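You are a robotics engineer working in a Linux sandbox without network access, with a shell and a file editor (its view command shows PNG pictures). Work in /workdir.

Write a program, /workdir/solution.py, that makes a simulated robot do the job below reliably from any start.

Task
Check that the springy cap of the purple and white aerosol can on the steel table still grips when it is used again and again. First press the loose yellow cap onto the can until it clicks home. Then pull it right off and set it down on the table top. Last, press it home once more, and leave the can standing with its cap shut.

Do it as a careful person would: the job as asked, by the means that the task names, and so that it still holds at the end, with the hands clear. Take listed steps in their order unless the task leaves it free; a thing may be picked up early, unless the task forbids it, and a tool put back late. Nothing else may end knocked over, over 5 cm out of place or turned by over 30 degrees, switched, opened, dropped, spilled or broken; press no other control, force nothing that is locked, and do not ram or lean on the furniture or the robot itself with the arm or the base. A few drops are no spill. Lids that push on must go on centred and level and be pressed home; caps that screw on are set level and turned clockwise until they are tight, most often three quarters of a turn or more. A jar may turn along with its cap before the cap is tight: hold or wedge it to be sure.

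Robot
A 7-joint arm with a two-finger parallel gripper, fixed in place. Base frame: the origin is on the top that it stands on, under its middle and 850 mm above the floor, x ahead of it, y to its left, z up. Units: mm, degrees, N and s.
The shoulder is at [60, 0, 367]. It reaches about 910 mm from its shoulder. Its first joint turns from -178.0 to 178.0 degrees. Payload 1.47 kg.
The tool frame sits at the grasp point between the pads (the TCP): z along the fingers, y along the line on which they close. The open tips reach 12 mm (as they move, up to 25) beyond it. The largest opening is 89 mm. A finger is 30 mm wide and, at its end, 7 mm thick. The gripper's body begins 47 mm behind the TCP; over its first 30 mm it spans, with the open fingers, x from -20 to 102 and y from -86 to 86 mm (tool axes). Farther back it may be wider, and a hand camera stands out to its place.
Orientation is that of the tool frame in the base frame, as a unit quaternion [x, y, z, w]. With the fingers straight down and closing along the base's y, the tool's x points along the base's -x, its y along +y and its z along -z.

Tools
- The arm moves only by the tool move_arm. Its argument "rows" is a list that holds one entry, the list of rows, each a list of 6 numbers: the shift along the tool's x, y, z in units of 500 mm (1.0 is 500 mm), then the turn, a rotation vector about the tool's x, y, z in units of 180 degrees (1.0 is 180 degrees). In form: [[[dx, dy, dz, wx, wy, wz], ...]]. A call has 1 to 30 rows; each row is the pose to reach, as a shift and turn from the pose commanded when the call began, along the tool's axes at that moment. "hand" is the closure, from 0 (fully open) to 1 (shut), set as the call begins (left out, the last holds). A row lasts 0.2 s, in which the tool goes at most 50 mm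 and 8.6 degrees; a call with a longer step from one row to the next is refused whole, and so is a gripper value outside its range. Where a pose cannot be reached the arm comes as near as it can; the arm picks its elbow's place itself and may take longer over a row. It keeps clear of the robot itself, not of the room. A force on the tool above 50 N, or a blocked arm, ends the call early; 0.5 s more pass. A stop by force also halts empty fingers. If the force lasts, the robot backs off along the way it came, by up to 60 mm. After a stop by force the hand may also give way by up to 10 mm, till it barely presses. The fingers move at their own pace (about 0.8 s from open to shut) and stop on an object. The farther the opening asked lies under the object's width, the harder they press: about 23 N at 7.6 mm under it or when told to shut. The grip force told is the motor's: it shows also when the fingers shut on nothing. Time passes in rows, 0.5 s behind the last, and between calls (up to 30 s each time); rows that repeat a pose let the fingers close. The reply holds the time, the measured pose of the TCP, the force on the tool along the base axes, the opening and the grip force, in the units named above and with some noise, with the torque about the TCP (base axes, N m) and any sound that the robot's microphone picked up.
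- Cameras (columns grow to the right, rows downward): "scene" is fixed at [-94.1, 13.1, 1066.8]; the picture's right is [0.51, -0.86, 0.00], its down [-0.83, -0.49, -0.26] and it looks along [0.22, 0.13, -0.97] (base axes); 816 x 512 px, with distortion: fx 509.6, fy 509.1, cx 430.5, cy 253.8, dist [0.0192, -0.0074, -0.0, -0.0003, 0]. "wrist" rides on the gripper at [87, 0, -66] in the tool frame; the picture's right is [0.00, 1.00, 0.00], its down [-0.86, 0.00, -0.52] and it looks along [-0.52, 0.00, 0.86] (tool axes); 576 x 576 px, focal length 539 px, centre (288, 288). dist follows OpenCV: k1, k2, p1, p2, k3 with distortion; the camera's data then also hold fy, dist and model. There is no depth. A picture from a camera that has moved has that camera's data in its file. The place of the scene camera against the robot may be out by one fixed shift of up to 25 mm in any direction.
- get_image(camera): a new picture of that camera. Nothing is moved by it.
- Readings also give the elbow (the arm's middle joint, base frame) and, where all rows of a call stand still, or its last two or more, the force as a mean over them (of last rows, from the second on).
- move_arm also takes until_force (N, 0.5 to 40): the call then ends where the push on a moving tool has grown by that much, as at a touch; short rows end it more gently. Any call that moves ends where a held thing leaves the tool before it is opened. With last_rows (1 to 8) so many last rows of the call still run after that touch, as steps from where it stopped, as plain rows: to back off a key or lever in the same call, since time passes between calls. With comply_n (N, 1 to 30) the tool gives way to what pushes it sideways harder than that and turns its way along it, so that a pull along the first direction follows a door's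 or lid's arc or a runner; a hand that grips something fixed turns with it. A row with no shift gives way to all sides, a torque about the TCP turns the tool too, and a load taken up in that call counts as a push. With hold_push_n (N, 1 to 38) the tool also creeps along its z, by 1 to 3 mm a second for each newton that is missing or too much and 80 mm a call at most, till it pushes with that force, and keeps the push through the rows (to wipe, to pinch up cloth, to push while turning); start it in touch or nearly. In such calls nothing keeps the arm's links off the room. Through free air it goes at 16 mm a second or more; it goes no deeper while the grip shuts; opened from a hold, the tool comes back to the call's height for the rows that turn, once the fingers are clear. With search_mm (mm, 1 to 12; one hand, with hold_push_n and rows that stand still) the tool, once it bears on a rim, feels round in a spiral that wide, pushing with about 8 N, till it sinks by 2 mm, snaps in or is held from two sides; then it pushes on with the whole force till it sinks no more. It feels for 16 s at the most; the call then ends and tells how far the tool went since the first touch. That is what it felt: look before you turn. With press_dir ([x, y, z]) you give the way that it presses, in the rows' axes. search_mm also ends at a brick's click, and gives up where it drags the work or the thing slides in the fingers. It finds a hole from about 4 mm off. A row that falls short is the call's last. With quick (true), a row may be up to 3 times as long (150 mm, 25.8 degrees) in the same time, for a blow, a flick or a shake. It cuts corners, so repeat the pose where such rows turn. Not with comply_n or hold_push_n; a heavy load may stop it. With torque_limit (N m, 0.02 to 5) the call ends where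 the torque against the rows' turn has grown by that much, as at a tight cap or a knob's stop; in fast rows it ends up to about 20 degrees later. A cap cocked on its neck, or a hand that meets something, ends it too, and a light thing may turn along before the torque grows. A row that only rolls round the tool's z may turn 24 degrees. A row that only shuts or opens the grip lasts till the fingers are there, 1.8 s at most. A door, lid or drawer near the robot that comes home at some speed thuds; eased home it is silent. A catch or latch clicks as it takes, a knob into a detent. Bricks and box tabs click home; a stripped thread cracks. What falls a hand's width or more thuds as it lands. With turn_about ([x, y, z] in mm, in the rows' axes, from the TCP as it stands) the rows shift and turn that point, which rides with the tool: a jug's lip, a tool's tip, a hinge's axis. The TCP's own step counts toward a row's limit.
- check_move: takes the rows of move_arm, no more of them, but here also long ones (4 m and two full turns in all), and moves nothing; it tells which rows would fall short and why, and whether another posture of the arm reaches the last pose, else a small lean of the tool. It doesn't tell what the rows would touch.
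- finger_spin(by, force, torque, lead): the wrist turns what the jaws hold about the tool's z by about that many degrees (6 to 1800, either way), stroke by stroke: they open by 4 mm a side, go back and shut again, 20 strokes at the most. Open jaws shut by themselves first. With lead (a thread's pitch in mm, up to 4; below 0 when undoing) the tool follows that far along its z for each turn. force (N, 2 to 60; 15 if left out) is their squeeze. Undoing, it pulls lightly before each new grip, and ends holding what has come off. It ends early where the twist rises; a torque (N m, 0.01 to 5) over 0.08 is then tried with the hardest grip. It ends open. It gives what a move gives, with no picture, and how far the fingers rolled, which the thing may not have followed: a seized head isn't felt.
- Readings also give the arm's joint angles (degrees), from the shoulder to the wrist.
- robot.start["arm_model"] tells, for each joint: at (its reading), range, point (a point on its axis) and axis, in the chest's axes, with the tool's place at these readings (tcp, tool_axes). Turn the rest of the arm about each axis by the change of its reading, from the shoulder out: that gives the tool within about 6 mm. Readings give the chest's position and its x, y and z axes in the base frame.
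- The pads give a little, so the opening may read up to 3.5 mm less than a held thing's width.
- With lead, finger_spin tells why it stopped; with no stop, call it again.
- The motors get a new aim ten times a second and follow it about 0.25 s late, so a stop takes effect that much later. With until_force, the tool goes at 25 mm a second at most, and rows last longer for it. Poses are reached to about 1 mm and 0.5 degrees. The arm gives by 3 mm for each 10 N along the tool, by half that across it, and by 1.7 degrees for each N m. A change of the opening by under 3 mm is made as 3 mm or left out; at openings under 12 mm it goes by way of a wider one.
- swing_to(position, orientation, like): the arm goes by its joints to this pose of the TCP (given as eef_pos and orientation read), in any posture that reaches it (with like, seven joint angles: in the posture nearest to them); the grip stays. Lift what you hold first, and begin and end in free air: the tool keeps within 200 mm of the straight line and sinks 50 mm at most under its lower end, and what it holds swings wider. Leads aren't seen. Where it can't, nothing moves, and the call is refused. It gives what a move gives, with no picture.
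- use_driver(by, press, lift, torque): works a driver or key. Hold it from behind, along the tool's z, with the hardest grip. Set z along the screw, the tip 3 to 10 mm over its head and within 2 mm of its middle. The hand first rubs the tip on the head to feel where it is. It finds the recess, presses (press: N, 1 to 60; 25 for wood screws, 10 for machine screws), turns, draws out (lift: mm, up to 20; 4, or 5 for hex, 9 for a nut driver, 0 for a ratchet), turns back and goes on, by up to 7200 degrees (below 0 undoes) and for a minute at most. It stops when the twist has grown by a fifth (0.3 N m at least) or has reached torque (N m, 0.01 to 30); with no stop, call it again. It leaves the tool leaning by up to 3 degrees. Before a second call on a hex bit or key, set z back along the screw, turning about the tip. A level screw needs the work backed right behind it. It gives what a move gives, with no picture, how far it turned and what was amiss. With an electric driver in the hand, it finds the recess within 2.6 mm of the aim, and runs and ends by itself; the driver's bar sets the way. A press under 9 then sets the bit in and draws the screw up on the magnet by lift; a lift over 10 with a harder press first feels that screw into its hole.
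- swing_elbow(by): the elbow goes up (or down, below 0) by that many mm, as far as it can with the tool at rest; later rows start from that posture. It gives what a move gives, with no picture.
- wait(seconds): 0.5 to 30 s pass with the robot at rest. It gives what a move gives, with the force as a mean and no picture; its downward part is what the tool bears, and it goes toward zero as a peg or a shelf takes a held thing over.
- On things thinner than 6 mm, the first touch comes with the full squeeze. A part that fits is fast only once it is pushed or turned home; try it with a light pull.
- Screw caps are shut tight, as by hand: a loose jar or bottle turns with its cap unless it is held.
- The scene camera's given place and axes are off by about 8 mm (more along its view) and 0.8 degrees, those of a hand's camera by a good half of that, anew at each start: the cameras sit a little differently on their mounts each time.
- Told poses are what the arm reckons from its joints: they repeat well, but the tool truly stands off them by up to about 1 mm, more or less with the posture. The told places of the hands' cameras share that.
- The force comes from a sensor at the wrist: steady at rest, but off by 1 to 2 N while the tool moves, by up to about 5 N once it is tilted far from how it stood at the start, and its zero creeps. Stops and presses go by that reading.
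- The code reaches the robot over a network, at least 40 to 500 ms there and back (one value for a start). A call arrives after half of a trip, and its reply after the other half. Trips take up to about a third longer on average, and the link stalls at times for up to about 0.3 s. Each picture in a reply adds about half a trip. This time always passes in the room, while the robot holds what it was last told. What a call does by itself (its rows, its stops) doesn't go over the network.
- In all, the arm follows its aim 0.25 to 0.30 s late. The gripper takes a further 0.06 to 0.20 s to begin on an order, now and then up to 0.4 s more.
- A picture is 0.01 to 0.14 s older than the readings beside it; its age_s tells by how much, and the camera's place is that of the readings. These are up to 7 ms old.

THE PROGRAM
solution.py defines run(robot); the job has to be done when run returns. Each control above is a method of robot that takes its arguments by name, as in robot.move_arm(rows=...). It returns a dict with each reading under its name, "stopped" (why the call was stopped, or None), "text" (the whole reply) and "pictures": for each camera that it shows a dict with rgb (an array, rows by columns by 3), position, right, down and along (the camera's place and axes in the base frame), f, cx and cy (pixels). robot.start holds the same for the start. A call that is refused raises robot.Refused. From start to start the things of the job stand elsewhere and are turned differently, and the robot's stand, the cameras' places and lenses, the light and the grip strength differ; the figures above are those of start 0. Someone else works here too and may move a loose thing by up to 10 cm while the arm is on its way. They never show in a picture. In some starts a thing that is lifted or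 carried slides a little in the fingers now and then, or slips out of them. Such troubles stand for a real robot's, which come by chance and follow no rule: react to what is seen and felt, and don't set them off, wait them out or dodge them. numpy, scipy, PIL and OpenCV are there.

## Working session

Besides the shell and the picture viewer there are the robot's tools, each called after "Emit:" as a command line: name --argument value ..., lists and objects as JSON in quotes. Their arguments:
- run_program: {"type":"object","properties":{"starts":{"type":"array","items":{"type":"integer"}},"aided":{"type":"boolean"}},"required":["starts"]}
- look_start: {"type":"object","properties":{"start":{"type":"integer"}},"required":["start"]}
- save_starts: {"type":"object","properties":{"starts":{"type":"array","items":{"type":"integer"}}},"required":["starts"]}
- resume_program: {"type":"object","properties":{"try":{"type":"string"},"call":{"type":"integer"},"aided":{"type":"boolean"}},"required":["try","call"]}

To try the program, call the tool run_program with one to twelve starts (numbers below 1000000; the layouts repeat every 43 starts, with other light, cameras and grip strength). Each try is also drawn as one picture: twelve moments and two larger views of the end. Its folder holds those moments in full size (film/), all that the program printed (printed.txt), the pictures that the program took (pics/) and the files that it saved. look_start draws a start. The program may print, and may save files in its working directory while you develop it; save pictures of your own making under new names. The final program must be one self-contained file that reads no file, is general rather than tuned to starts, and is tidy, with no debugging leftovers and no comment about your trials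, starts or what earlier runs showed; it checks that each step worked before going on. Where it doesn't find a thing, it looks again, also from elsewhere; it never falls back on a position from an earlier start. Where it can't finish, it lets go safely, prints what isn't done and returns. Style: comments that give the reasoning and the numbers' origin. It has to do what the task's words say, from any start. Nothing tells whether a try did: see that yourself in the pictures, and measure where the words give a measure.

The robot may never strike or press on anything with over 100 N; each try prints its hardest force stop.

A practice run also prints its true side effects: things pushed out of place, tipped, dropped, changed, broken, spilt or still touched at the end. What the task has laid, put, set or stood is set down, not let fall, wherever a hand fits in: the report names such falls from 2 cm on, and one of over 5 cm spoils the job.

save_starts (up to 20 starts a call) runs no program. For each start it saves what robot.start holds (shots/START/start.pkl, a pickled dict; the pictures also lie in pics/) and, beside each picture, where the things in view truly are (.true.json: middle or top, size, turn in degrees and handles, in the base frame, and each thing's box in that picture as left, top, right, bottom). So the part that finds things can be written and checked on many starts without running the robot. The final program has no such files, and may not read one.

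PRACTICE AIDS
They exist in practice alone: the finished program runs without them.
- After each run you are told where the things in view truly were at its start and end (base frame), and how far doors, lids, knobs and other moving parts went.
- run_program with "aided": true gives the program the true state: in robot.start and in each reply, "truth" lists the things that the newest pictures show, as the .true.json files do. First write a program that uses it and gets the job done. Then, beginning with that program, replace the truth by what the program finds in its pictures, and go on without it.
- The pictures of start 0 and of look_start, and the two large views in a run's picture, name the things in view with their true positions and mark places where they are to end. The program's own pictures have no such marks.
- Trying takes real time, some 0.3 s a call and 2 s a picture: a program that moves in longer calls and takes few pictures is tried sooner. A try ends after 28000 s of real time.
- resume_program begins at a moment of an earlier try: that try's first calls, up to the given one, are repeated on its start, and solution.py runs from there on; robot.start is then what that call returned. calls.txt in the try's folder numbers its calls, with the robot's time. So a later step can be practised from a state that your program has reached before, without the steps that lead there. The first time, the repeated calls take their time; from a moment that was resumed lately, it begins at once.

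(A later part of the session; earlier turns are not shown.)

```bash
cd /workdir && wc -l dev/main.py && sed -n 1,330p dev/main.py
```

```text
919 dev/main.py
"""Press the cap onto the aerosol can, pull it off, set it down and press it on again."""
from collections import namedtuple
from contextlib import suppress

import cv2
import numpy as np
from scipy.ndimage import map_coordinates
from scipy.optimize import least_squares
from scipy.spatial.transform import Rotation

UP = np.array([0.0, 0.0, 1.0])
ROUND = np.eye(3)
SHARP = 10
SUPPORT = {"band": 0.3, "can": 2.8, "held": 1.1}
PASSES = ((8, False), (5, True), (3, True), (1.5, True), (1, True))

RADIUS = 33.0
CAP_HEIGHT = 60.0
CAN_HEIGHT = 230.0
SEAT = 200.0
BAND = (10.0, 152.0)
CAN_WEIGHT = 5.0

FIRST_AXIS = np.array([60.0, 0.0])
PLATE_LOW = np.array([-150.0, -129.0])
PLATE_HIGH = np.array([137.0, 212.0])
PLATE_TOP = 100.0

LEAN = 12.0
TIPPED = -35.0
GRIP = 33.0
TRAVEL = 320.0

OPEN = 89.0
LIGHT = 59.0
FIRM = 55.0


class Failure(Exception):
    """A step could not be done."""


# ---------------------------------------------------------------- geometry

def wrap(angle):
    return (angle + 180) % 360 - 180


def heading(angle):
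    return np.array([np.cos(np.radians(angle)), np.sin(np.radians(angle))])


def polar(place):
    x, y = place[:2] - FIRST_AXIS
    return np.degrees(np.arctan2(y, x)), np.hypot(x, y)


def distance(a, b):
    return np.linalg.norm(a[..., :2] - b[..., :2], axis=-1)


def at(place, height):
    return np.array([place[0], place[1], height])


def hand_axes(yaw, lean=LEAN):
    return Rotation.from_euler("ZXY", [yaw, 180, -lean], degrees=True)


def plate_gap(places):
    places = places[..., :2]
    beyond = np.maximum(PLATE_LOW - places, places - PLATE_HIGH)
    return np.linalg.norm(np.maximum(beyond, 0), axis=-1) + np.minimum(beyond.max(-1), 0)


def floor_under(places):
    return PLATE_TOP * (plate_gap(places) < 0)


def clear_of_plate(place, margin=RADIUS + 18):
    away, gap = place[:2] - np.clip(place[:2], PLATE_LOW, PLATE_HIGH), plate_gap(place)
    return place[:2] + away * (np.clip(margin - gap, 0, 42) / gap if gap > 0 else 0)


def line(corners, count):
    corners = np.array(corners, float)
    return np.concatenate([np.linspace(a, b, count) for a, b in zip(corners, corners[1:])])


HAND = np.concatenate([
    line([(-20, -86, -47), (20, -86, -47), (102, -45, -47), (102, 45, -47),
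          (20, 86, -47), (-20, 86, -47), (-20, -86, -47)], 12),
    line([(-15, -55, 15), (15, -55, 15)], 3), line([(-15, 55, 15), (15, 55, 15)], 3),
    *(line([(x, y, -300), (x, y, -90)], 12) for x, y in 45 * heading(np.arange(90, 271, 45)).T)])


def bearing_cost(tcp, bearing, can=None, lean=LEAN):
    axes = hand_axes(polar(tcp)[0] + bearing, lean)
    hand = axes.apply(HAND) + tcp
    gap = np.maximum(plate_gap(hand), hand[:, 2] - PLATE_TOP).min()
    if can is not None and distance(can, tcp) > RADIUS:
        gap = min(gap, np.maximum(distance(hand, can) - RADIUS, hand[:, 2] - CAN_HEIGHT).min())
    wrist = polar(tcp + axes.apply([0, 0, -247]))[1] - 76
    reach = distance(hand, FIRST_AXIS).max()
    return (8 * max(0, 25 - gap) + 40 * max(0, 3 - gap) + 3 * max(0, (170 if tcp[2] < 150 else 125) - wrist)
            + max(0, reach - 320) + 0.15 * abs(bearing))


def shunned(bearing, failed):
    return sum(300 for other in failed if abs(wrap(bearing - other)) < 35)


def best_bearings(cost, choices=range(-180, 181, 5)):
    costs = {bearing: cost(bearing) for bearing in choices}
    ranked = []
    for bearing in sorted(costs, key=costs.get):
        if costs[bearing] < min(costs.values()) + 120 and all(abs(bearing - other) >= 20 for other in ranked):
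            ranked.append(bearing)
    return ranked[:4]


def pose_at(azimuth, radius, height, bearing):
    return at(FIRST_AXIS + radius * heading(azimuth), height), hand_axes(azimuth + bearing)


def ring_pose(azimuth, bearing):
    return pose_at(azimuth, 215 - 35 * heading(bearing)[0], TRAVEL, bearing)


def plan_rub(can, rests):
    azimuth, radius = polar(can)
    via = FIRST_AXIS + min(radius, 240) * heading(azimuth)
    options = []
    for normal in np.array([(1, 0), (0, 1), (0, -1)], float):
        for slide in np.arange(-200, 201, 8):
            on_edge = np.clip(1000 * normal + slide * abs(normal[::-1]), PLATE_LOW + 12, PLATE_HIGH - 12)
            spot = on_edge + (12 + RADIUS) * normal
            way = np.linspace(via, spot + 8 * normal, 30)
            crowding = min(12 * k + max(0, 110 - distance(spot, rest)) for k, rest in enumerate(rests))
            cost = (distance(via, spot) + 20 * max(0, RADIUS + 5 - plate_gap(way[3:]).min())
                    + 20 * max(0, 150 - polar(spot)[1]) + 5 * crowding)
            options.append((cost, via, spot, normal))
    return min(options, key=lambda option: option[0])[1:]


# ---------------------------------------------------------------- seeing

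class Shape:
    def __init__(self, name, radius, low, high, solid):
        self.name, self.radius, self.low, self.high = name, radius, low, high
        self.solid = solid

    def outline(self, eye, count, frame):
        eye = eye @ np.linalg.inv(frame)
        facing = np.arctan2(eye[..., 1], eye[..., 0])[..., None]
        half = np.arccos(self.radius / np.maximum(np.hypot(eye[..., 0], eye[..., 1]), self.radius + 1))[..., None]
        t = (np.arange(count) + 0.5) / count
        bottom = 2 * t * (half - np.pi * (self.solid & (eye[..., 2:] < self.low))) - half
        top = 2 * t * (np.pi * (self.solid & (eye[..., 2:] > self.high)) - half) + half
        turn = facing[..., None] + np.stack([bottom, half + 0 * t, top, 0 * t - half], -2)
        z = self.low + (self.high - self.low) * np.stack([0 * t, t, 0 * t + 1, 1 - t])
        return np.stack([self.radius * np.cos(turn), self.radius * np.sin(turn), z + 0 * turn], -1) @ frame


CAP = Shape("cap", 32.7, 0.0, CAP_HEIGHT, True)
CAN = Shape("can", RADIUS, *BAND, False)
COLLAR = Shape("collar", RADIUS, BAND[1], 194.0, False)


class Fit(namedtuple("Fit", "foot axis support")):
    @property
    def middle(self):
        return self.foot + CAP_HEIGHT / 2 * self.axis

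    @property
    def lying(self):
        return abs(self.axis[2]) < 0.95

    @property
    def upright(self):
        return self.axis[2] >= 0.95

    @property
    def yaw(self):
        return np.degrees(np.arctan2(self.axis[1], self.axis[0]))


def grid_around(point, spread, step):
    steps = [np.arange(-half, half + 1, step) for half in spread]
    return point + np.stack(np.meshgrid(*steps), -1).reshape(-1, 3)


class Picture:
    def __init__(self, data):
        self.eye = np.array(data["position"], float)
        self.axes = np.array([data["right"], data["down"], data["along"]], float)
        self.focal = np.array([data["f"], data.get("fy", data["f"])], float)
        self.centre = np.array([data["cx"], data["cy"]], float)
        self.dist = data.get("dist", (0, 0, 0, 0, 0))
        rgb = np.asarray(data["rgb"], np.float32)
        self.size = np.array(rgb.shape[1::-1])
        top = rgb.max(2)
        grey = rgb[(top - rgb.min(2) < 0.25 * top) & (top > 50) & (top < 245)]
        if len(grey) > 1000:
            rgb = rgb / np.median(grey / grey.mean(1, keepdims=True), axis=0)
        red, green, blue = self.colours = cv2.split(cv2.GaussianBlur(rgb, (0, 0), 0.8))
        excess = 2 * green - red - blue
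        total = red + green + blue + 30
        self.tint = {CAP: excess, CAN: -excess, COLLAR: red + green - 2 * blue}
        self.mask = {CAP: np.clip(np.minimum(excess, red - blue) / total / 0.07 - 0.5, 0, 1),
                     CAN: np.clip(np.minimum(-excess, 4 * (blue - green)) / total / 0.11 - 0.5, 0, 1)}

    def pixels(self, points):
        seen = (points - self.eye) @ self.axes.T
        xy = np.clip(seen[..., :2] / np.maximum(seen[..., 2:], 1), -1.5, 1.5)
        r2 = (xy ** 2).sum(-1, keepdims=True)
        k1, k2, _, _, k3 = self.dist
        return xy * (1 + r2 * (k1 + r2 * (k2 + r2 * k3))) * self.focal + self.centre

    def inside(self, pixels):
        return ((pixels > 1) & (pixels < self.size - 2)).all(-1)

    @staticmethod
    def sample(image, pixels):
        flat = map_coordinates(image, [pixels[..., 1].ravel(), pixels[..., 0].ravel()], order=1)
        return flat.reshape(pixels.shape[:-1])

    def contour(self, points):
        pixels = self.pixels(points)
        along = np.gradient(pixels, axis=-2)
        normals = along[..., ::-1] * [-1, 1] / (np.linalg.norm(along, axis=-1, keepdims=True) + 1e-9)
        scale = self.focal[0] / np.linalg.norm(points - self.eye, axis=-1, keepdims=True)
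        return pixels, normals, scale

    def best_match(self, shape, feet, frame=ROUND):
        pixels, normals, scale = self.contour(shape.outline(self.eye - feet, 10, frame) + feet[:, None, None])
        inner, middle, outer = (pixels + normals * scale * mm for mm in (-4, -1.5, 4))
        mask = self.mask[shape]
        gain = np.maximum(self.sample(mask, inner), self.sample(mask, middle)) - self.sample(mask, outer)
        weight = (self.inside(inner) & self.inside(outer)) * np.array([[0.5], [1], [1.5], [1]])
        scores = (gain * weight).sum((1, 2)) / np.maximum(weight.sum((1, 2)), 24)
        return feet[scores.argmax()], scores.max()

    def search(self, shape):
        feet = grid_around(at(FIRST_AXIS, 0), (520, 520, 0), 4.0)
        feet[:, 2] = floor_under(feet)
        feet = feet[(distance(feet, FIRST_AXIS) < 520) & ((feet[:, 2] == 0) | (shape is CAP))]
        near = cv2.dilate(np.uint8(self.mask[shape] > 0.5), np.ones((15, 15)))
        axis = np.outer(np.linspace(shape.low, shape.high, 6), UP)
        feet = feet[self.sample(near, self.pixels(feet[:, None] + axis)).any(1)]
        return self.best_match(shape, feet) if len(feet) else (None, 0.0)

    def edges(self, shape, points, reach, sharp):
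        pixels, normals, scale = self.contour(points)
        offsets = np.maximum(reach * scale, 3) * np.linspace(-1, 1, 41)
        probes = pixels[..., None, :] + normals[..., None, :] * offsets[..., None]
        slope = lambda image: np.gradient(self.sample(image, probes), axis=-1) / np.gradient(offsets, axis=-1)
        strength = -slope(self.tint[shape])
        if sharp:
            strength[1::2] = np.linalg.norm([slope(colour)[1::2] for colour in self.colours], axis=0)
        peak = strength.max(-1, keepdims=True)
        best = np.take_along_axis(offsets, strength.argmax(-1)[..., None], -1)
        crest = np.maximum(strength - 0.6 * peak, 0) * (abs(offsets - best) < 2.5) + 1e-9
        found = pixels + normals * (crest * offsets).sum(-1, keepdims=True) / crest.sum(-1, keepdims=True)
        inner, outer = (self.sample(self.tint[shape], found + normals * px) for px in (-3, 3))
        good = (inner > 20) & (outer < 0.55 * inner)
        if sharp:
            good[1::2] = peak[1::2, :, 0] > SHARP
        return found, normals, good & self.inside(probes).all(-1)

    def fit(self, shape, foot, doubts, frame=ROUND):
        pose = np.array([*foot, 0.0, 0.0])
        prior, doubt = pose.copy(), np.array([30, 30, *doubts])
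        tilt = lambda trial: Rotation.from_rotvec(trial[3:] @ frame[:2], degrees=True)
        for reach, sharp in PASSES:
            turn = tilt(pose)
            runs = []
            for part in (CAN, COLLAR) if shape is CAN else (shape,):
                own = part.outline(turn.inv().apply(self.eye - pose[:3]), 30, frame)
                runs.append((own, *self.edges(part, own @ turn.as_matrix().T + pose[:3], reach, sharp)))
            own, found, normals, good = map(np.concatenate, zip(*runs))
            if good.sum() < 20:
                return None

            def misses(trial):
                points = tilt(trial).apply(own[good]) + trial[:3]
                return ((self.pixels(points) - found[good]) * normals[good]).sum(1)

            def misfit(trial):
                off = misses(trial) / (0.5 * reach)
                return np.r_[np.sign(off) * np.sqrt(np.log1p(off ** 2)) * 0.25 * reach, (trial - prior) / doubt]

            pose = least_squares(misfit, pose, max_nfev=30).x
        hits = good.copy()
        hits[good] = abs(misses(pose)) < 1.2
        return Fit(pose[:3], tilt(pose).apply(frame[2]), hits.mean(1))

    def standing_can(self, guess=None):
        foot, score = self.search(CAN)
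        starts = [] if guess is None else [at(guess, 0)]
        if score > 0.15:
            away = at(foot - self.eye, 0) / max(distance(foot, self.eye), 1)
            starts += [foot + shift * away for shift in (0, 16, -16)]
        fits = [fit for fit in (self.fit(CAN, start, (4, 0.5, 0.5)) for start in starts) if fit and abs(fit.foot[2]) < 22]
        best = max(fits, key=lambda fit: fit.support.sum(), default=None)
        return best if best and best.support[2] > SUPPORT["band"] and best.support.sum() > SUPPORT["can"] else None

    def cap_near(self, rim, spread, frame=ROUND):
        foot, score = self.best_match(CAP, grid_around(rim, spread, 3.0), frame)
        fit = self.fit(CAP, foot, (20, 4, 4), frame) if score > 0.3 else None
        return fit if fit and fit.support.sum() > SUPPORT["held"] else None

    def tipped_caps(self, foot, tilt):
        middle = foot + heading(tilt) @ [CAP_HEIGHT / 2, RADIUS] * UP
        matches = []
        for yaw in np.linspace(0, 180 if tilt == 90 else 360, 12, endpoint=False):
            frame = Rotation.from_euler("yz", [tilt, yaw], degrees=True).as_matrix().T
            feet = grid_around(middle - CAP_HEIGHT / 2 * frame[2], (40, 40, 0), 4.0)
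            matches.append((*self.best_match(CAP, feet, frame), frame))
        fits = [self.fit(CAP, start, (4, 20, 0.5 if tilt == 90 else 20), frame)
                for start, _, frame in sorted(matches, key=lambda match: -match[1])[:2]]
        return [fit for fit in fits if fit and fit.support.sum() > (2 if tilt == 90 else 2.6)
                and abs(fit.middle[2] - middle[2]) < 22]

    def loose_cap(self):
        foot, score = self.search(CAP)
        if score < 0.2:
            return None
        fit = self.fit(CAP, foot, (4, 0.5, 0.5))
        standing = [fit] if fit and fit.support[2] > 0.5 and abs(fit.foot[2] - floor_under(fit.foot)) < 22 else []
```

```bash
cd /workdir && sed -n 330,640p dev/main.py
```

```text
        standing = [fit] if fit and fit.support[2] > 0.5 and abs(fit.foot[2] - floor_under(fit.foot)) < 22 else []
        fits = standing + self.tipped_caps(foot, 90) or self.tipped_caps(foot, 40)
        return max(fits, key=lambda fit: fit.support.sum() + 0.5 * (not fit.lying), default=None)

    def by_its_ends(self, cap):
        toward = cap.axis * np.sign(cap.axis @ (self.eye - cap.middle))
        across = np.linalg.svd(toward[None])[2][1:]
        rays = heading(np.arange(0, 360, 15)).T @ across
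        radii = np.array([20, 23, 26, 29.5, 30.5, 31.5, 32.5])[:, None, None]
        pixels = self.pixels(cap.middle + CAP_HEIGHT / 2 * toward + radii * rays)
        light = self.sample(self.colours[1], pixels)[:, self.inside(pixels).all(0)]
        self.ratio = np.median(light[:3].mean(0) / light[3:].max(0)) if light.size else 1
        axis = -toward if self.ratio < 0.75 else toward
        return Fit(cap.middle - CAP_HEIGHT / 2 * axis, axis, cap.support)


# ---------------------------------------------------------------- moving

class Arm:
    def __init__(self, robot):
        self.robot = robot
        self.state = robot.start
        self.model = robot.start["arm_model"]
        self.chest = np.array(robot.start["chest position"], float)
        self.opening = OPEN
        self.holding = False
        self.sounds = ""

    @property
    def position(self):
        return np.array(self.state["eef_pos"], float)

    @property
    def axes(self):
        return Rotation.from_quat(self.state["orientation"])

    @property
    def yaw(self):
        x, y, _ = self.axes.apply([0, 1, 0])
        return np.degrees(np.arctan2(x, -y))

    @property
    def bearing(self):
        bearing = wrap(self.yaw - polar(self.position)[0])
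        if abs(bearing) > 120 and bearing * self.state["joint angles"][6] > 0:
            bearing -= 360 * np.sign(bearing)
        return bearing

    @property
    def faces_right(self):
        return self.state["joint angles"][0] < -44

    @property
    def force(self):
        return np.array(self.state.get("mean force", self.state["force"]), float)

    def listen(self, reply):
        self.sounds += reply.get("text", "").partition("heard")[2].partition("\n")[0]
        return reply

    def look(self, camera="wrist"):
        return Picture(self.listen(self.robot.get_image(camera=camera))["pictures"][camera])

    def command(self, control, **arguments):
        self.state = self.listen(control(**arguments))
        stopped = self.state["stopped"] or ""
        if self.holding and self.state["grasp_force"] < 1:
            self.grip(max(self.opening - 4, 45))
        return stopped

    def closure(self, opening):
        self.opening = opening
        return 1 - opening / OPEN

    def grip(self, opening):
        self.holding = False
        self.command(self.robot.move_arm, rows=[[[0] * 6] * 4], hand=self.closure(opening))
        self.holding = opening < OPEN and self.state["grasp_force"] > 1

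    def rows(self, poses):
        back = self.axes.inv()
        return [[np.r_[back.apply(place - self.position) / 500, (back * axes).as_rotvec() / np.pi].tolist()
                 for place, axes in poses]]

    def miss(self, pose):
        return np.linalg.norm(pose[0] - self.position) + 2 * np.degrees((pose[1].inv() * self.axes).magnitude())

    def follow(self, poses, step=40.0, settle=0, **options):
        path, (start, begin) = [], (self.position, self.axes)
        for end, finish in poses:
            turn = (begin.inv() * finish).as_rotvec(degrees=True)
            count = int(max(np.linalg.norm(end - start) / step, np.linalg.norm(turn) / 7.5)) + 1
            path += [(start + t * (end - start), begin * Rotation.from_rotvec(t * turn, degrees=True))
                     for t in np.arange(1, count + 1) / count]
            start, begin = end, finish
        hitches = 0
        while path:
            part, path = path[:24], path[24:]
            stopped = self.command(self.robot.move_arm, rows=self.rows(part + part[-1:] * (0 if path else settle)),
                                   **options)
            options.pop("hand", None)
            if hitches < 4 and ("robot's body" in stopped or "left the tool" in stopped and self.holding):
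                hitches += 1
                if "robot's body" in stopped:
                    self.command(self.robot.swing_elbow, by=-15)
                path = part[np.argmin([self.miss(pose) for pose in part]):] + path
            elif stopped or self.miss(part[-1]) > 12:
                return False
        return True

    def move(self, position, axes=None, **options):
        return self.follow([(position, self.axes if axes is None else axes)], **options)

    def reaches(self, poses):
        return "fall short" not in self.robot.check_move(rows=self.rows(poses))["text"]

    def posture(self, pose, guess, first_range):
        model = self.model
        joints = list(zip(model["at"], np.array(model["point"]), np.array(model["axis"])))

        def misfit(angles):
            tcp, axes = np.array(model["tcp"]), Rotation.from_matrix(np.transpose(model["tool_axes"]))
            for angle, (rest, point, axis) in zip(angles[::-1], joints[::-1]):
                turn = Rotation.from_rotvec(axis * (angle - rest), degrees=True)
                tcp, axes = turn.apply(tcp - point) + point, turn * axes
            return np.r_[tcp + self.chest - pose[0], 3 * (axes.inv() * pose[1]).as_rotvec(degrees=True), 0.05 * angles[2]]

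        low, high = np.transpose(model["range"]) + [[20], [-20]]
        low[0], high[0] = first_range
        high[3] += 10
        found = least_squares(misfit, np.clip(guess, low + 1, high - 1), bounds=(low, high), xtol=1e-4)
        return found.x if np.linalg.norm(found.fun) < 15 else None

    def swing(self, pose, bearing, right):
        for margin in (0, 10, 20):
            like = self.posture(pose, [polar(pose[0])[0], -40, 0, 130, 0, 100, -bearing],
                                (-155, -92 - margin) if right else (-8 + margin, 155))
            if like is None:
                break
            with suppress(self.robot.Refused):
                for _ in range(3):
                    stopped = self.command(self.robot.swing_to, position=pose[0].tolist(),
                                           orientation=pose[1].as_quat().tolist(), like=like.tolist())
                    if not ("left the tool" in stopped and self.holding):
                        break
                return not stopped and self.miss(pose) < 12
        return False

    def leave_start(self):
        if abs(self.bearing) < 80 and polar(self.position)[1] > 350:
            self.move(self.position - at(60 * heading(self.yaw), 0), step=15)

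    def draw_in(self):
        poses = [(at(self.position, max(self.position[2], TRAVEL)), self.axes)]
        ring = ring_pose(polar(self.position)[0], self.bearing)
        if polar(self.position)[1] > polar(ring[0])[1] + 25:
            poses.append(ring)
        if self.miss(poses[-1]) > 10:
            self.follow(poses)

    def swing_round(self, azimuth, bearing, right):
        held = self.holding
        self.draw_in()
        if right != self.faces_right:
            for side, height in ((not right, 480), (not right, 695), (right, 695), (right, 480)):
                if not self.swing(pose_at(-102 if side else 0, 125, height, 0), 0, side):
                    return False
        return self.holding == held and self.swing(ring_pose(azimuth, bearing), bearing, right)

    def sides(self, azimuth):
        return [right for right in (self.faces_right, not self.faces_right)
                if (azimuth < -48 if right else azimuth > -112)]

    def go_over(self, tcp, hover, bearings, lean=LEAN):
        held, azimuth = self.holding, polar(tcp)[0]
        tries = [(side, bearing) for side in self.sides(azimuth) for bearing in bearings]
        if distance(self.position, tcp) < 60 and abs(bearings[0] - self.bearing) < 25:
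            tries.insert(0, (None, bearings[0]))
        for side, bearing in tries:
            if side is not None and not self.swing_round(azimuth, bearing, side):
                if self.holding != held:
                    return False
                continue
            top = max(hover, self.position[2] if side is None else TRAVEL)
            way = [(at(self.position, top), self.axes), (at(tcp, top), hand_axes(azimuth + bearing))]
            down = [(at(tcp, top + t * (tcp[2] - top)), hand_axes(azimuth + bearing, LEAN + t * (lean - LEAN)))
                    for t in (1 / 3, 2 / 3, 1)]
            if self.reaches(way + down) and self.follow(way + [(at(tcp, hover), way[1][1])]):
                return True
            if self.holding != held:
                return False
        return False


# ---------------------------------------------------------------- the job

class Job:
    def __init__(self, robot):
        self.arm = Arm(robot)
        self.can = None
        self.cap = None
        self.homes = None
        self.route = []
        self.can_bearing = None
        self.empty_force = 0.0

    def debug(self, *a):
        pass

    # -- finding

    def cap_on_can(self, picture, can):
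        seat = can.foot + SEAT * can.axis
        cap = picture.cap_near(seat, (6, 6, 12))
        self.debug("seated", cap)
        if cap:
            self.debug("diff", cap.foot - seat)
        return cap if cap and cap.support.sum() > 2.2 and np.linalg.norm(cap.foot - seat) < 20 else None

    def note(self):
        picture = self.arm.look()
        can, cap = picture.standing_can(self.can), None
        self.debug("can", can)
        if can:
            self.can = can.foot[:2]
        if not self.arm.holding:
            cap = can and self.cap_on_can(picture, can) or picture.loose_cap()
            if cap:
                cap = self.cap = picture.by_its_ends(cap)
            self.debug("cap %.2f" % getattr(picture, "ratio", 0), cap)
        return {CAN: can, CAP: cap}

    def find(self, shape):
        arm, tried = self.arm, []
        known = self.can if shape is CAN else self.cap and self.cap.middle
        last = polar(arm.position if known is None else known)[0]
        sweep = sorted(range(-120, 111, 23), key=lambda aim: abs(aim - last))
        if known is not None:
            sweep.insert(0, last)
        while sweep and len(tried) < 16:
            hint, score = arm.look("scene").search(shape)
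            fresh = score > 0.1 and all(abs(polar(hint)[0] - aim) > 6 for aim in tried)
            aim = polar(hint)[0] if fresh else sweep.pop(0)
            tried.append(aim)
            side = -1 if aim > 60 or arm.faces_right else 1
            view = aim + side * (22 if arm.holding else 38)
            if any(arm.swing_round(view, 90 * side, right) for right in arm.sides(view)) and self.note()[shape]:
                return
        raise Failure(f"the {shape.name} cannot be found")

    def go_over(self, tcp, hover, bearings):
        held = self.arm.holding
        if not self.arm.go_over(tcp, hover, bearings) and held == self.arm.holding:
            raise Failure("the arm cannot get there")

    def go_over_can(self, hover, failed=()):
        tcp = at(self.can, SEAT + GRIP)
        usual = self.arm.bearing if self.can_bearing is None else self.can_bearing
        pull = 0.05 if self.can_bearing is None else 1
        self.go_over(tcp, hover, best_bearings(
            lambda bearing: bearing_cost(tcp, bearing) + pull * abs(bearing - usual) + shunned(bearing, failed)))

    # -- the cap alone

    def cap_bearings(self, cap, blocked):
        tcp = cap.middle + (GRIP - CAP_HEIGHT / 2) * UP

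        def cost(bearing):
            return bearing_cost(tcp, bearing, self.can) + 0.05 * abs(bearing - self.arm.bearing) + shunned(bearing, blocked)

        if not cap.lying:
            return best_bearings(cost)
        detour = {wrap(cap.yaw - polar(tcp)[0] + turn): extra for turn, extra in ((0, 0), (180, 35), (90, 70), (-90, 70))}
        return best_bearings(lambda bearing: cost(bearing) + detour[bearing], detour)

    def grasp_cap(self):
        arm, blocked = self.arm, []
        for _ in range(8):
            if arm.opening < OPEN:
                arm.grip(OPEN)
            aim = self.cap
            floor = SEAT if aim.middle[2] > SEAT else floor_under(aim.middle)
            hover = min(floor + 140, SEAT + 95)
            self.go_over(at(aim.middle, floor + GRIP), max(hover, 270), self.cap_bearings(aim, blocked))
            if not arm.move(at(aim.middle, hover), until_force=10):
                blocked.append(arm.bearing)
                continue
            cap = self.note()[CAP]
            if not cap:
                self.find(CAN)
                self.find(CAP)
                continue
            quarters = round(wrap(arm.yaw - cap.yaw) / 90) * cap.lying
            yaw = cap.yaw + 90 * quarters if cap.lying else arm.yaw
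            if np.linalg.norm(cap.middle - aim.middle) > 25 or cap.lying != aim.lying or abs(wrap(yaw - arm.yaw)) > 20:
                continue
            by_ends = quarters % 2
            rise = 0 if cap.upright else 6 if abs(cap.axis[2]) < 0.3 and not by_ends else 18
            tcp = at(cap.middle - 6 * cap.axis * (not by_ends), floor + GRIP + rise)
            arm.move(at(tcp, floor + 95), hand_axes(yaw))
            if arm.move(tcp, hand_axes(yaw), until_force=8):
                arm.grip(LIGHT - 4 * by_ends)
                clear = tcp if floor else at(clear_of_plate(tcp), tcp[2])
                if arm.follow([(clear + 10 * UP, arm.axes), (clear + 45 * UP, arm.axes)], step=20) and arm.holding:
                    self.homes = self.homes or [clear[:2], clear_of_plate(self.can)]
                    return cap
            else:
                blocked.append(arm.bearing)
            self.let_go()
            self.find(CAP)
        raise Failure("the cap could not be picked up")
```

```bash
cd /workdir && sed -n 640,1000p dev/main.py; cat dev/dbg.py; cat dev/x2.py; cat dev/mk.sh; cat dev/ed.py
```

```text
        raise Failure("the cap could not be picked up")

    def pick_cap(self):
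        for _ in range(8):
            if self.grasp_cap().upright:
                return
            self.set_down_cap(TIPPED)
        raise Failure("the cap could not be stood upright")

    def held_cap(self, picture):
        width, across = self.arm.state["grip_width"], self.arm.axes.apply([0, 1, 0])
        frame = ROUND + (width / (2 * RADIUS) - 1) * np.outer(across, across) * (width < 63)
        held = self.arm.holding and picture.cap_near(self.arm.position - (GRIP + 12) * UP, (15, 15, 30), frame)
        self.debug("held", held)
        return held if held and held.support[0] > 0.55 else None

    def rests(self, lean):
        places = [place for place in np.linspace(*self.homes, 6) if plate_gap(place) > RADIUS + 15]
        if lean != LEAN:
            places += [clear_of_plate(place, 105) for place in places]
        room = min(100, max(distance(place, self.can) for place in places))
        choices = []
        for place in places:
            def cost(bearing):
                return (sum(bearing_cost(at(place, GRIP), bearing, self.can, each) for each in {lean, LEAN})
                        + 0.1 * abs(bearing - self.arm.bearing) + 2 * distance(place, self.homes[0]))
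            if distance(place, self.can) >= room:
                bearings = best_bearings(cost)
                choices.append((cost(bearings[0]), place, bearings))
        return [choice[1:] for choice in sorted(choices, key=lambda choice: choice[0])]

    def lower_cap(self, rest, bearings, lean):
        arm, tcp = self.arm, at(rest, GRIP)
        if not arm.go_over(tcp, 270, bearings, lean):
            return False
        self.cap = Fit(at(rest, 0), UP, None)
        held = lean == LEAN and self.held_cap(arm.look())
        tcp = at(tcp, 0) + arm.position - held.foot if held else tcp + 20 * UP
        if arm.holding and arm.move(tcp + 35 * UP, hand_axes(arm.yaw, lean), step=25, until_force=10):
            arm.move(at(tcp, 20), step=5, until_force=4)
        return arm.holding and arm.position[2] < tcp[2] + 25

    def set_down_cap(self, lean=LEAN):
        arm = self.arm
        placed = any(arm.holding and self.lower_cap(*choice, lean) for choice in self.rests(lean))
        if arm.holding and not placed:
            raise Failure("there is no room to set the cap down")
        if placed and lean == TIPPED:
            arm.move(arm.position - at(22 * heading(arm.yaw), 12), step=3, until_force=8)
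        arm.grip(OPEN)
        back = arm.position + 30 * UP + arm.axes.apply([0, 0, -15])
        arm.follow([(back, arm.axes), (at(arm.position, max(140, back[2])), hand_axes(arm.yaw))], step=20)
        if not self.note()[CAP]:
            self.find(CAP)
        return placed and self.cap.upright

    # -- pressing

    def line_up(self):
        arm = self.arm
        free = arm.force
        for _ in range(8):
            picture = arm.look()
            held, can = self.held_cap(picture), picture.standing_can(self.can)
            self.debug("can", can)
            if arm.holding and (not can or distance(can.foot, arm.position) > 50):
                self.find(CAN)
                self.go_over_can(305)
                free = arm.force
                continue
            if not held or np.linalg.norm(arm.force - free) > 3:
                return None
            self.can = can.foot[:2]
            seat = can.foot + SEAT * can.axis
            gap, off = held.foot[2] - seat[2], distance(held.foot, seat)
            lean = np.cross(held.axis, can.axis)
            self.debug("diff", held.foot - seat)
            if gap > 40 and np.linalg.norm(lean) > np.radians(4):
                turn = Rotation.from_rotvec(lean)
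                wrist = seat + (turn * arm.axes).apply([0, 0, -150])
                if polar(wrist)[1] > max(330, polar(seat)[1] - 20):
                    return None
                arm.move(at(seat, held.foot[2]) + turn.apply(arm.position - held.foot), turn * arm.axes, step=10)
            elif gap < 25 and off < 1.2:
                return at(0.5 * (seat - held.foot), -gap)
            else:
                over = arm.position + at(seat - held.foot, 0) * (1 if gap > 25 or off > 2 else 0.7)
                down = over + (18 - gap) * UP * (off < 20)
                arm.follow([(over, arm.axes), (down, arm.axes)], step=15, settle=1)
        return None

    def press_cap(self):
        arm, failed = self.arm, []
        for _ in range(8):
            if not arm.holding:
                self.pick_cap()
            self.go_over_can(305, failed)
            way = self.line_up()
            if arm.holding:
                failed.append(arm.bearing)
            if way is not None:
                arm.sounds, over = "", arm.position + at(way, 0)
                arm.follow([(over, arm.axes), (over + (way[2] - 12) * UP, arm.axes)], step=2, until_force=17,
                           hand=arm.closure(FIRM))
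                if "snap" in arm.sounds:
                    self.release()
                    return
                arm.move(at(arm.position, TRAVEL), step=20, hand=arm.closure(LIGHT))
            elif arm.holding:
                self.set_down_cap()
            if not arm.holding and arm.opening < OPEN:
                self.release()
                if not self.note()[CAP]:
                    self.find(CAP)
        raise Failure("the cap did not click home")

    def release(self):
        arm = self.arm
        arm.grip(OPEN)
        arm.follow([(at(arm.position, max(arm.position[2], SEAT + 70)), arm.axes),
                    (at(arm.position, SEAT + 95), hand_axes(arm.yaw))], step=20)

    def over_shut_can(self):
        for _ in range(4):
            picture = self.arm.look()
            can = picture.standing_can(self.can)
            self.debug("can", can)
            cap = can and self.cap_on_can(picture, can)
            seat = can and can.foot + SEAT * can.axis
            if cap and np.linalg.norm(cap.foot - seat) < 9:
                self.can = can.foot[:2]
                if distance(seat, self.arm.position) < 30:
                    return seat
            else:
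                self.find(CAN)
            self.go_over_can(SEAT + 95)
        raise Failure("the can is not seen standing with its cap shut")

    # -- the can by its cap

    def bears_can(self):
        load = self.empty_force - self.arm.force[2]
        if abs(load - CAN_WEIGHT) < 1.2:
            self.empty_force -= 0.5 * (load - CAN_WEIGHT)
        return self.arm.holding and load > 0.6 * CAN_WEIGHT and "pop" not in self.arm.sounds

    def grip_can(self):
        arm = self.arm
        for _ in range(4):
            seat = self.over_shut_can()
            axes = hand_axes(arm.yaw)
            arm.move(at(seat, SEAT + 90), axes)
            if arm.move(at(seat, SEAT + GRIP), axes, until_force=8, settle=3):
                self.empty_force = arm.force[2]
                arm.grip(FIRM)
                if arm.holding:
                    return
            self.release()
        raise Failure("the capped can could not be gripped")

    def lift(self):
        self.arm.move(self.arm.position + 10 * UP, step=2.2, settle=2)

    def carry(self, route):
        arm = self.arm
        height, twist = arm.position[2], arm.bearing - self.can_bearing
        nearest = np.argmin([distance(place, arm.position) + abs(bearing - self.can_bearing) for place, bearing in route])
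        for place, bearing in route[nearest:]:
            axes = hand_axes(polar(place)[0] + bearing + twist)
            if not self.bears_can() or not arm.move(at(place, height), axes, step=13):
                return False
            self.can, self.can_bearing = arm.position[:2], bearing
        return self.bears_can()

    def stand_can(self, force):
        self.arm.move(self.arm.position - 40 * UP, step=2, until_force=force)

    def rub(self, normal):
        arm, inward = self.arm, -at(normal, 0)
        self.stand_can(4)
        axes, start = hand_axes(arm.yaw), arm.position + 4 * UP
        arm.move(start, axes, step=2.2, settle=3)
        free, depth, rubs = arm.force, 3.0, 0
        for _ in range(14):
            low = start + depth * inward
            done = arm.follow([(low, axes), (low + 10 * UP, axes)], step=1.3, settle=2)
            if not done or not self.bears_can():
                return
            push = (free - arm.force) @ inward
            if not arm.follow([(low - 4 * inward + 10 * UP, axes), (low - 4 * inward, axes)], step=6):
                return
            depth += 2 if push < 0.7 else 0.7 if push < 1.5 else -1.5
            rubs += push > 1
            if rubs == 4:
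                break
        arm.move(start, step=4)

    def pull_cap(self):
        arm = self.arm
        for _ in range(10):
            self.grip_can()
            if not self.route:
                self.homes[1] = clear_of_plate(arm.position)
                via, spot, normal = plan_rub(arm.position[:2], self.homes)
                self.route = self.plan_route(arm.position[:2], via, spot + 7 * normal)
                self.can_bearing = arm.bearing
            arm.sounds = ""
            self.lift()
            if self.carry(self.route):
                self.rub(normal)
            if "pop" in arm.sounds:
                arm.move(at(arm.position, SEAT + 105), step=10, hand=arm.closure(LIGHT))
                if not self.note()[CAN]:
                    self.find(CAN)
                return
            if arm.holding:
                self.stand_can(17)
            self.release()
        raise Failure("the cap did not come off")

    def plan_route(self, home, via, end):
        first = self.arm.bearing
        last = best_bearings(lambda bearing: bearing_cost(at(end, SEAT + GRIP), bearing) + 0.05 * abs(bearing - first))[0]
        lengths = np.cumsum([0, distance(home, via), distance(via, end)]) + [0, 0.01, 0.02]
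        count = int(max(lengths[-1] / 25, abs(last - first) / 8)) + 2
        return [(np.array([np.interp(t * lengths[-1], lengths, part) for part in zip(home, via, end)]),
                 first + (last - first) * t * t) for t in np.linspace(0, 1, count)]

    def return_can(self):
        arm = self.arm
        for _ in range(6):
            if distance(self.can, self.route[0][0]) < 15:
                return
            self.grip_can()
            arm.sounds = ""
            self.lift()
            if not self.carry(self.route[::-1]) and "pop" in arm.sounds:
                self.press_cap()
                continue
            if arm.holding:
                self.stand_can(17)
            self.release()
        raise Failure("the can is not back in its place")

    def let_go(self):
        if self.arm.holding:
            self.arm.move(at(self.arm.position, 10), step=5, until_force=6)
        self.arm.grip(OPEN)

    def give_up(self):
        with suppress(Failure):
            if self.arm.holding and self.homes and self.arm.position[2] > SEAT + 80:
                self.set_down_cap()
        self.let_go()


def run(robot):
    job = Job(robot)
    try:
        job.arm.leave_start()
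        job.find(CAN)
        if job.cap is None:
            job.find(CAP)
        job.press_cap()
        job.pull_cap()
        for _ in range(3):
            if not job.arm.holding:
                job.arm.grip(OPEN)
                job.find(CAP)
                job.pick_cap()
            if job.set_down_cap():
                break
        job.press_cap()
        job.return_can()
        job.over_shut_can()
        print("Done")
    except (Failure, robot.Refused) as reason:
        print("Not done:", reason)
        job.give_up()
    job.arm.draw_in()


# ---- development logging (not part of the final program)
import sys, json, builtins
_log = open('log.txt', 'w')
def print(*a):
    builtins.print(*a, file=_log, flush=True)
    if a and isinstance(a[0], str) and (a[0].startswith(('Done', 'Not', '!'))): builtins.print(*a)
np.set_printoptions(precision=1, suppress=True, linewidth=200)
MODEL = {'at': [61.01, -27.9, -29.81, 118.78, -13.46, 86.06, -144.97], 'range': [[-175.0, 175.0], [-116.0, 118.0], [-175.0, 175.0], [-3.0, 181.0], [-175.0, 175.0], [-95.0, 178.0], [-175.0, 175.0]], 'point': [[60.0, 0.0, 0.0], [60.0, 0.0, 0.0], [-6.5, -119.9, 259.0], [35.9, -97.4, 280.3], [330.1, 87.4, 331.6], [330.1, 87.4, 331.6], [392.2, 131.1, 234.5]], 'axis': [[0.0, 0.0, 1.0], [-0.8747, 0.4847, 0.0], [-0.2268, -0.4093, 0.8838], [-0.546, 0.8049, 0.2326], [0.8161, 0.5737, -0.0697], [-0.5751, 0.8181, 0.0004], [-0.001, -0.0002, -1.0]], 'slides': [False, False, False, False, False, False, False], 'tcp': [392.0, 131.1, 84.7], 'tool_axes': [[-1.0, -0.0014, 0.001], [-0.0014, 1.0, -0.0002], [-0.001, -0.0002, -1.0]]}
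class Spy:
    def __init__(s, r):
        s.r = r; s.start = r.start; s.Refused = r.Refused; s.n = 0; s.start.setdefault('arm_model', MODEL); s.truth = {}; s.log = []; s.last = r.start
    def where(s):
        f = sys._getframe(2); names = []
        while f and f.f_code.co_name != 'run':
            if f.f_code.co_name not in ('follow', 'move', 'shift', 'g', '<genexpr>', 'swing', 'swing_round', 'look', 'command'): names.append(f.f_code.co_name)
            f = f.f_back
        return '/'.join(names[::-1]).replace('go_over/go_over', 'go_over').replace('go_over_can/', '')
    def __getattr__(s, name):
        def g(**k):
            s.n += 1
            if s.n > 700: raise RuntimeError('too many calls')
            try: o = getattr(s.r, name)(**k)
            except s.r.Refused as e:
                print(s.n, s.where(), 'REFUSED', name, str(e)[:100], np.round(k.get('like', 0))); raise
            if name == 'get_image':
                s.truth = {t['name']: t for t in o.get('truth', []) or [] if t['name'] in ('lid', 'aerosol can')}
                s.log.append(dict(n=s.n, cam=k['camera'], where=s.where(), truth=s.truth, p=list(s.last['eef_pos']), q=list(s.last['orientation']), w=s.last['grip_width']))
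                json.dump(s.log, open('piclog.json', 'w'), default=lambda a: np.asarray(a).tolist())
                print(s.n, s.where(), 'PIC', k['camera'], [(n[:3], t['centre'], t['tilt']) for n, t in s.truth.items()])
            elif name == 'check_move':
                if 'short' in o['text']: print(s.n, s.where(), 'CHECK', o['text'][:130])
            elif 'eef_pos' in o:
                s.last = o
                extra = [l[:110] for l in o['text'].split('\n') if l.startswith('heard') or 'reach' in l]
                print(s.n, 't%.0f' % o['time'], s.where() + ('' if name == 'move_arm' else '/' + name), np.array(o['eef_pos']), 'F', np.array(o.get('mean force', o['force'])), 'w', o['grip_width'], 'g', o['grasp_force'],
                      np.round(o['joint angles']).astype(int) if 'go_over' in s.where() or name == 'swing_to' else '', (o['stopped'] or '')[:64], extra or '')
            return o
        return g
def _debug(self, tag, f):
    print('    ', tag, *([f.foot, np.degrees(f.axis[:2]), 'sup', f.support] if isinstance(f, Fit) else [f]))
Job.debug = _debug
_run = run
def run(robot):
    _run(Spy(robot))

_init = Job.__init__
def _preset(self, robot):
    _init(self, robot); self.homes = [np.array(h, float) for h in HOMES]
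Job.__init__ = _preset
cat /workdir/dev/main.py /workdir/dev/dbg.py > /workdir/solution.py
class Ed:
    def __init__(s,f='/workdir/dev/main.py'):s.f=f;s.s=open(f).read()
    def rep(s,a,b,n=1):
        assert s.s.count(a)==n,(s.s.count(a),a);s.s=s.s.replace(a,b)
    def cut(s,a,b,new):
        assert s.s.count(a)==1,(s.s.count(a),a)
        i=s.s.index(a);j=s.s.index(b,i);s.s=s.s[:i]+new+s.s[j:]
    def save(s):open(s.f,'w').write(s.s)
```

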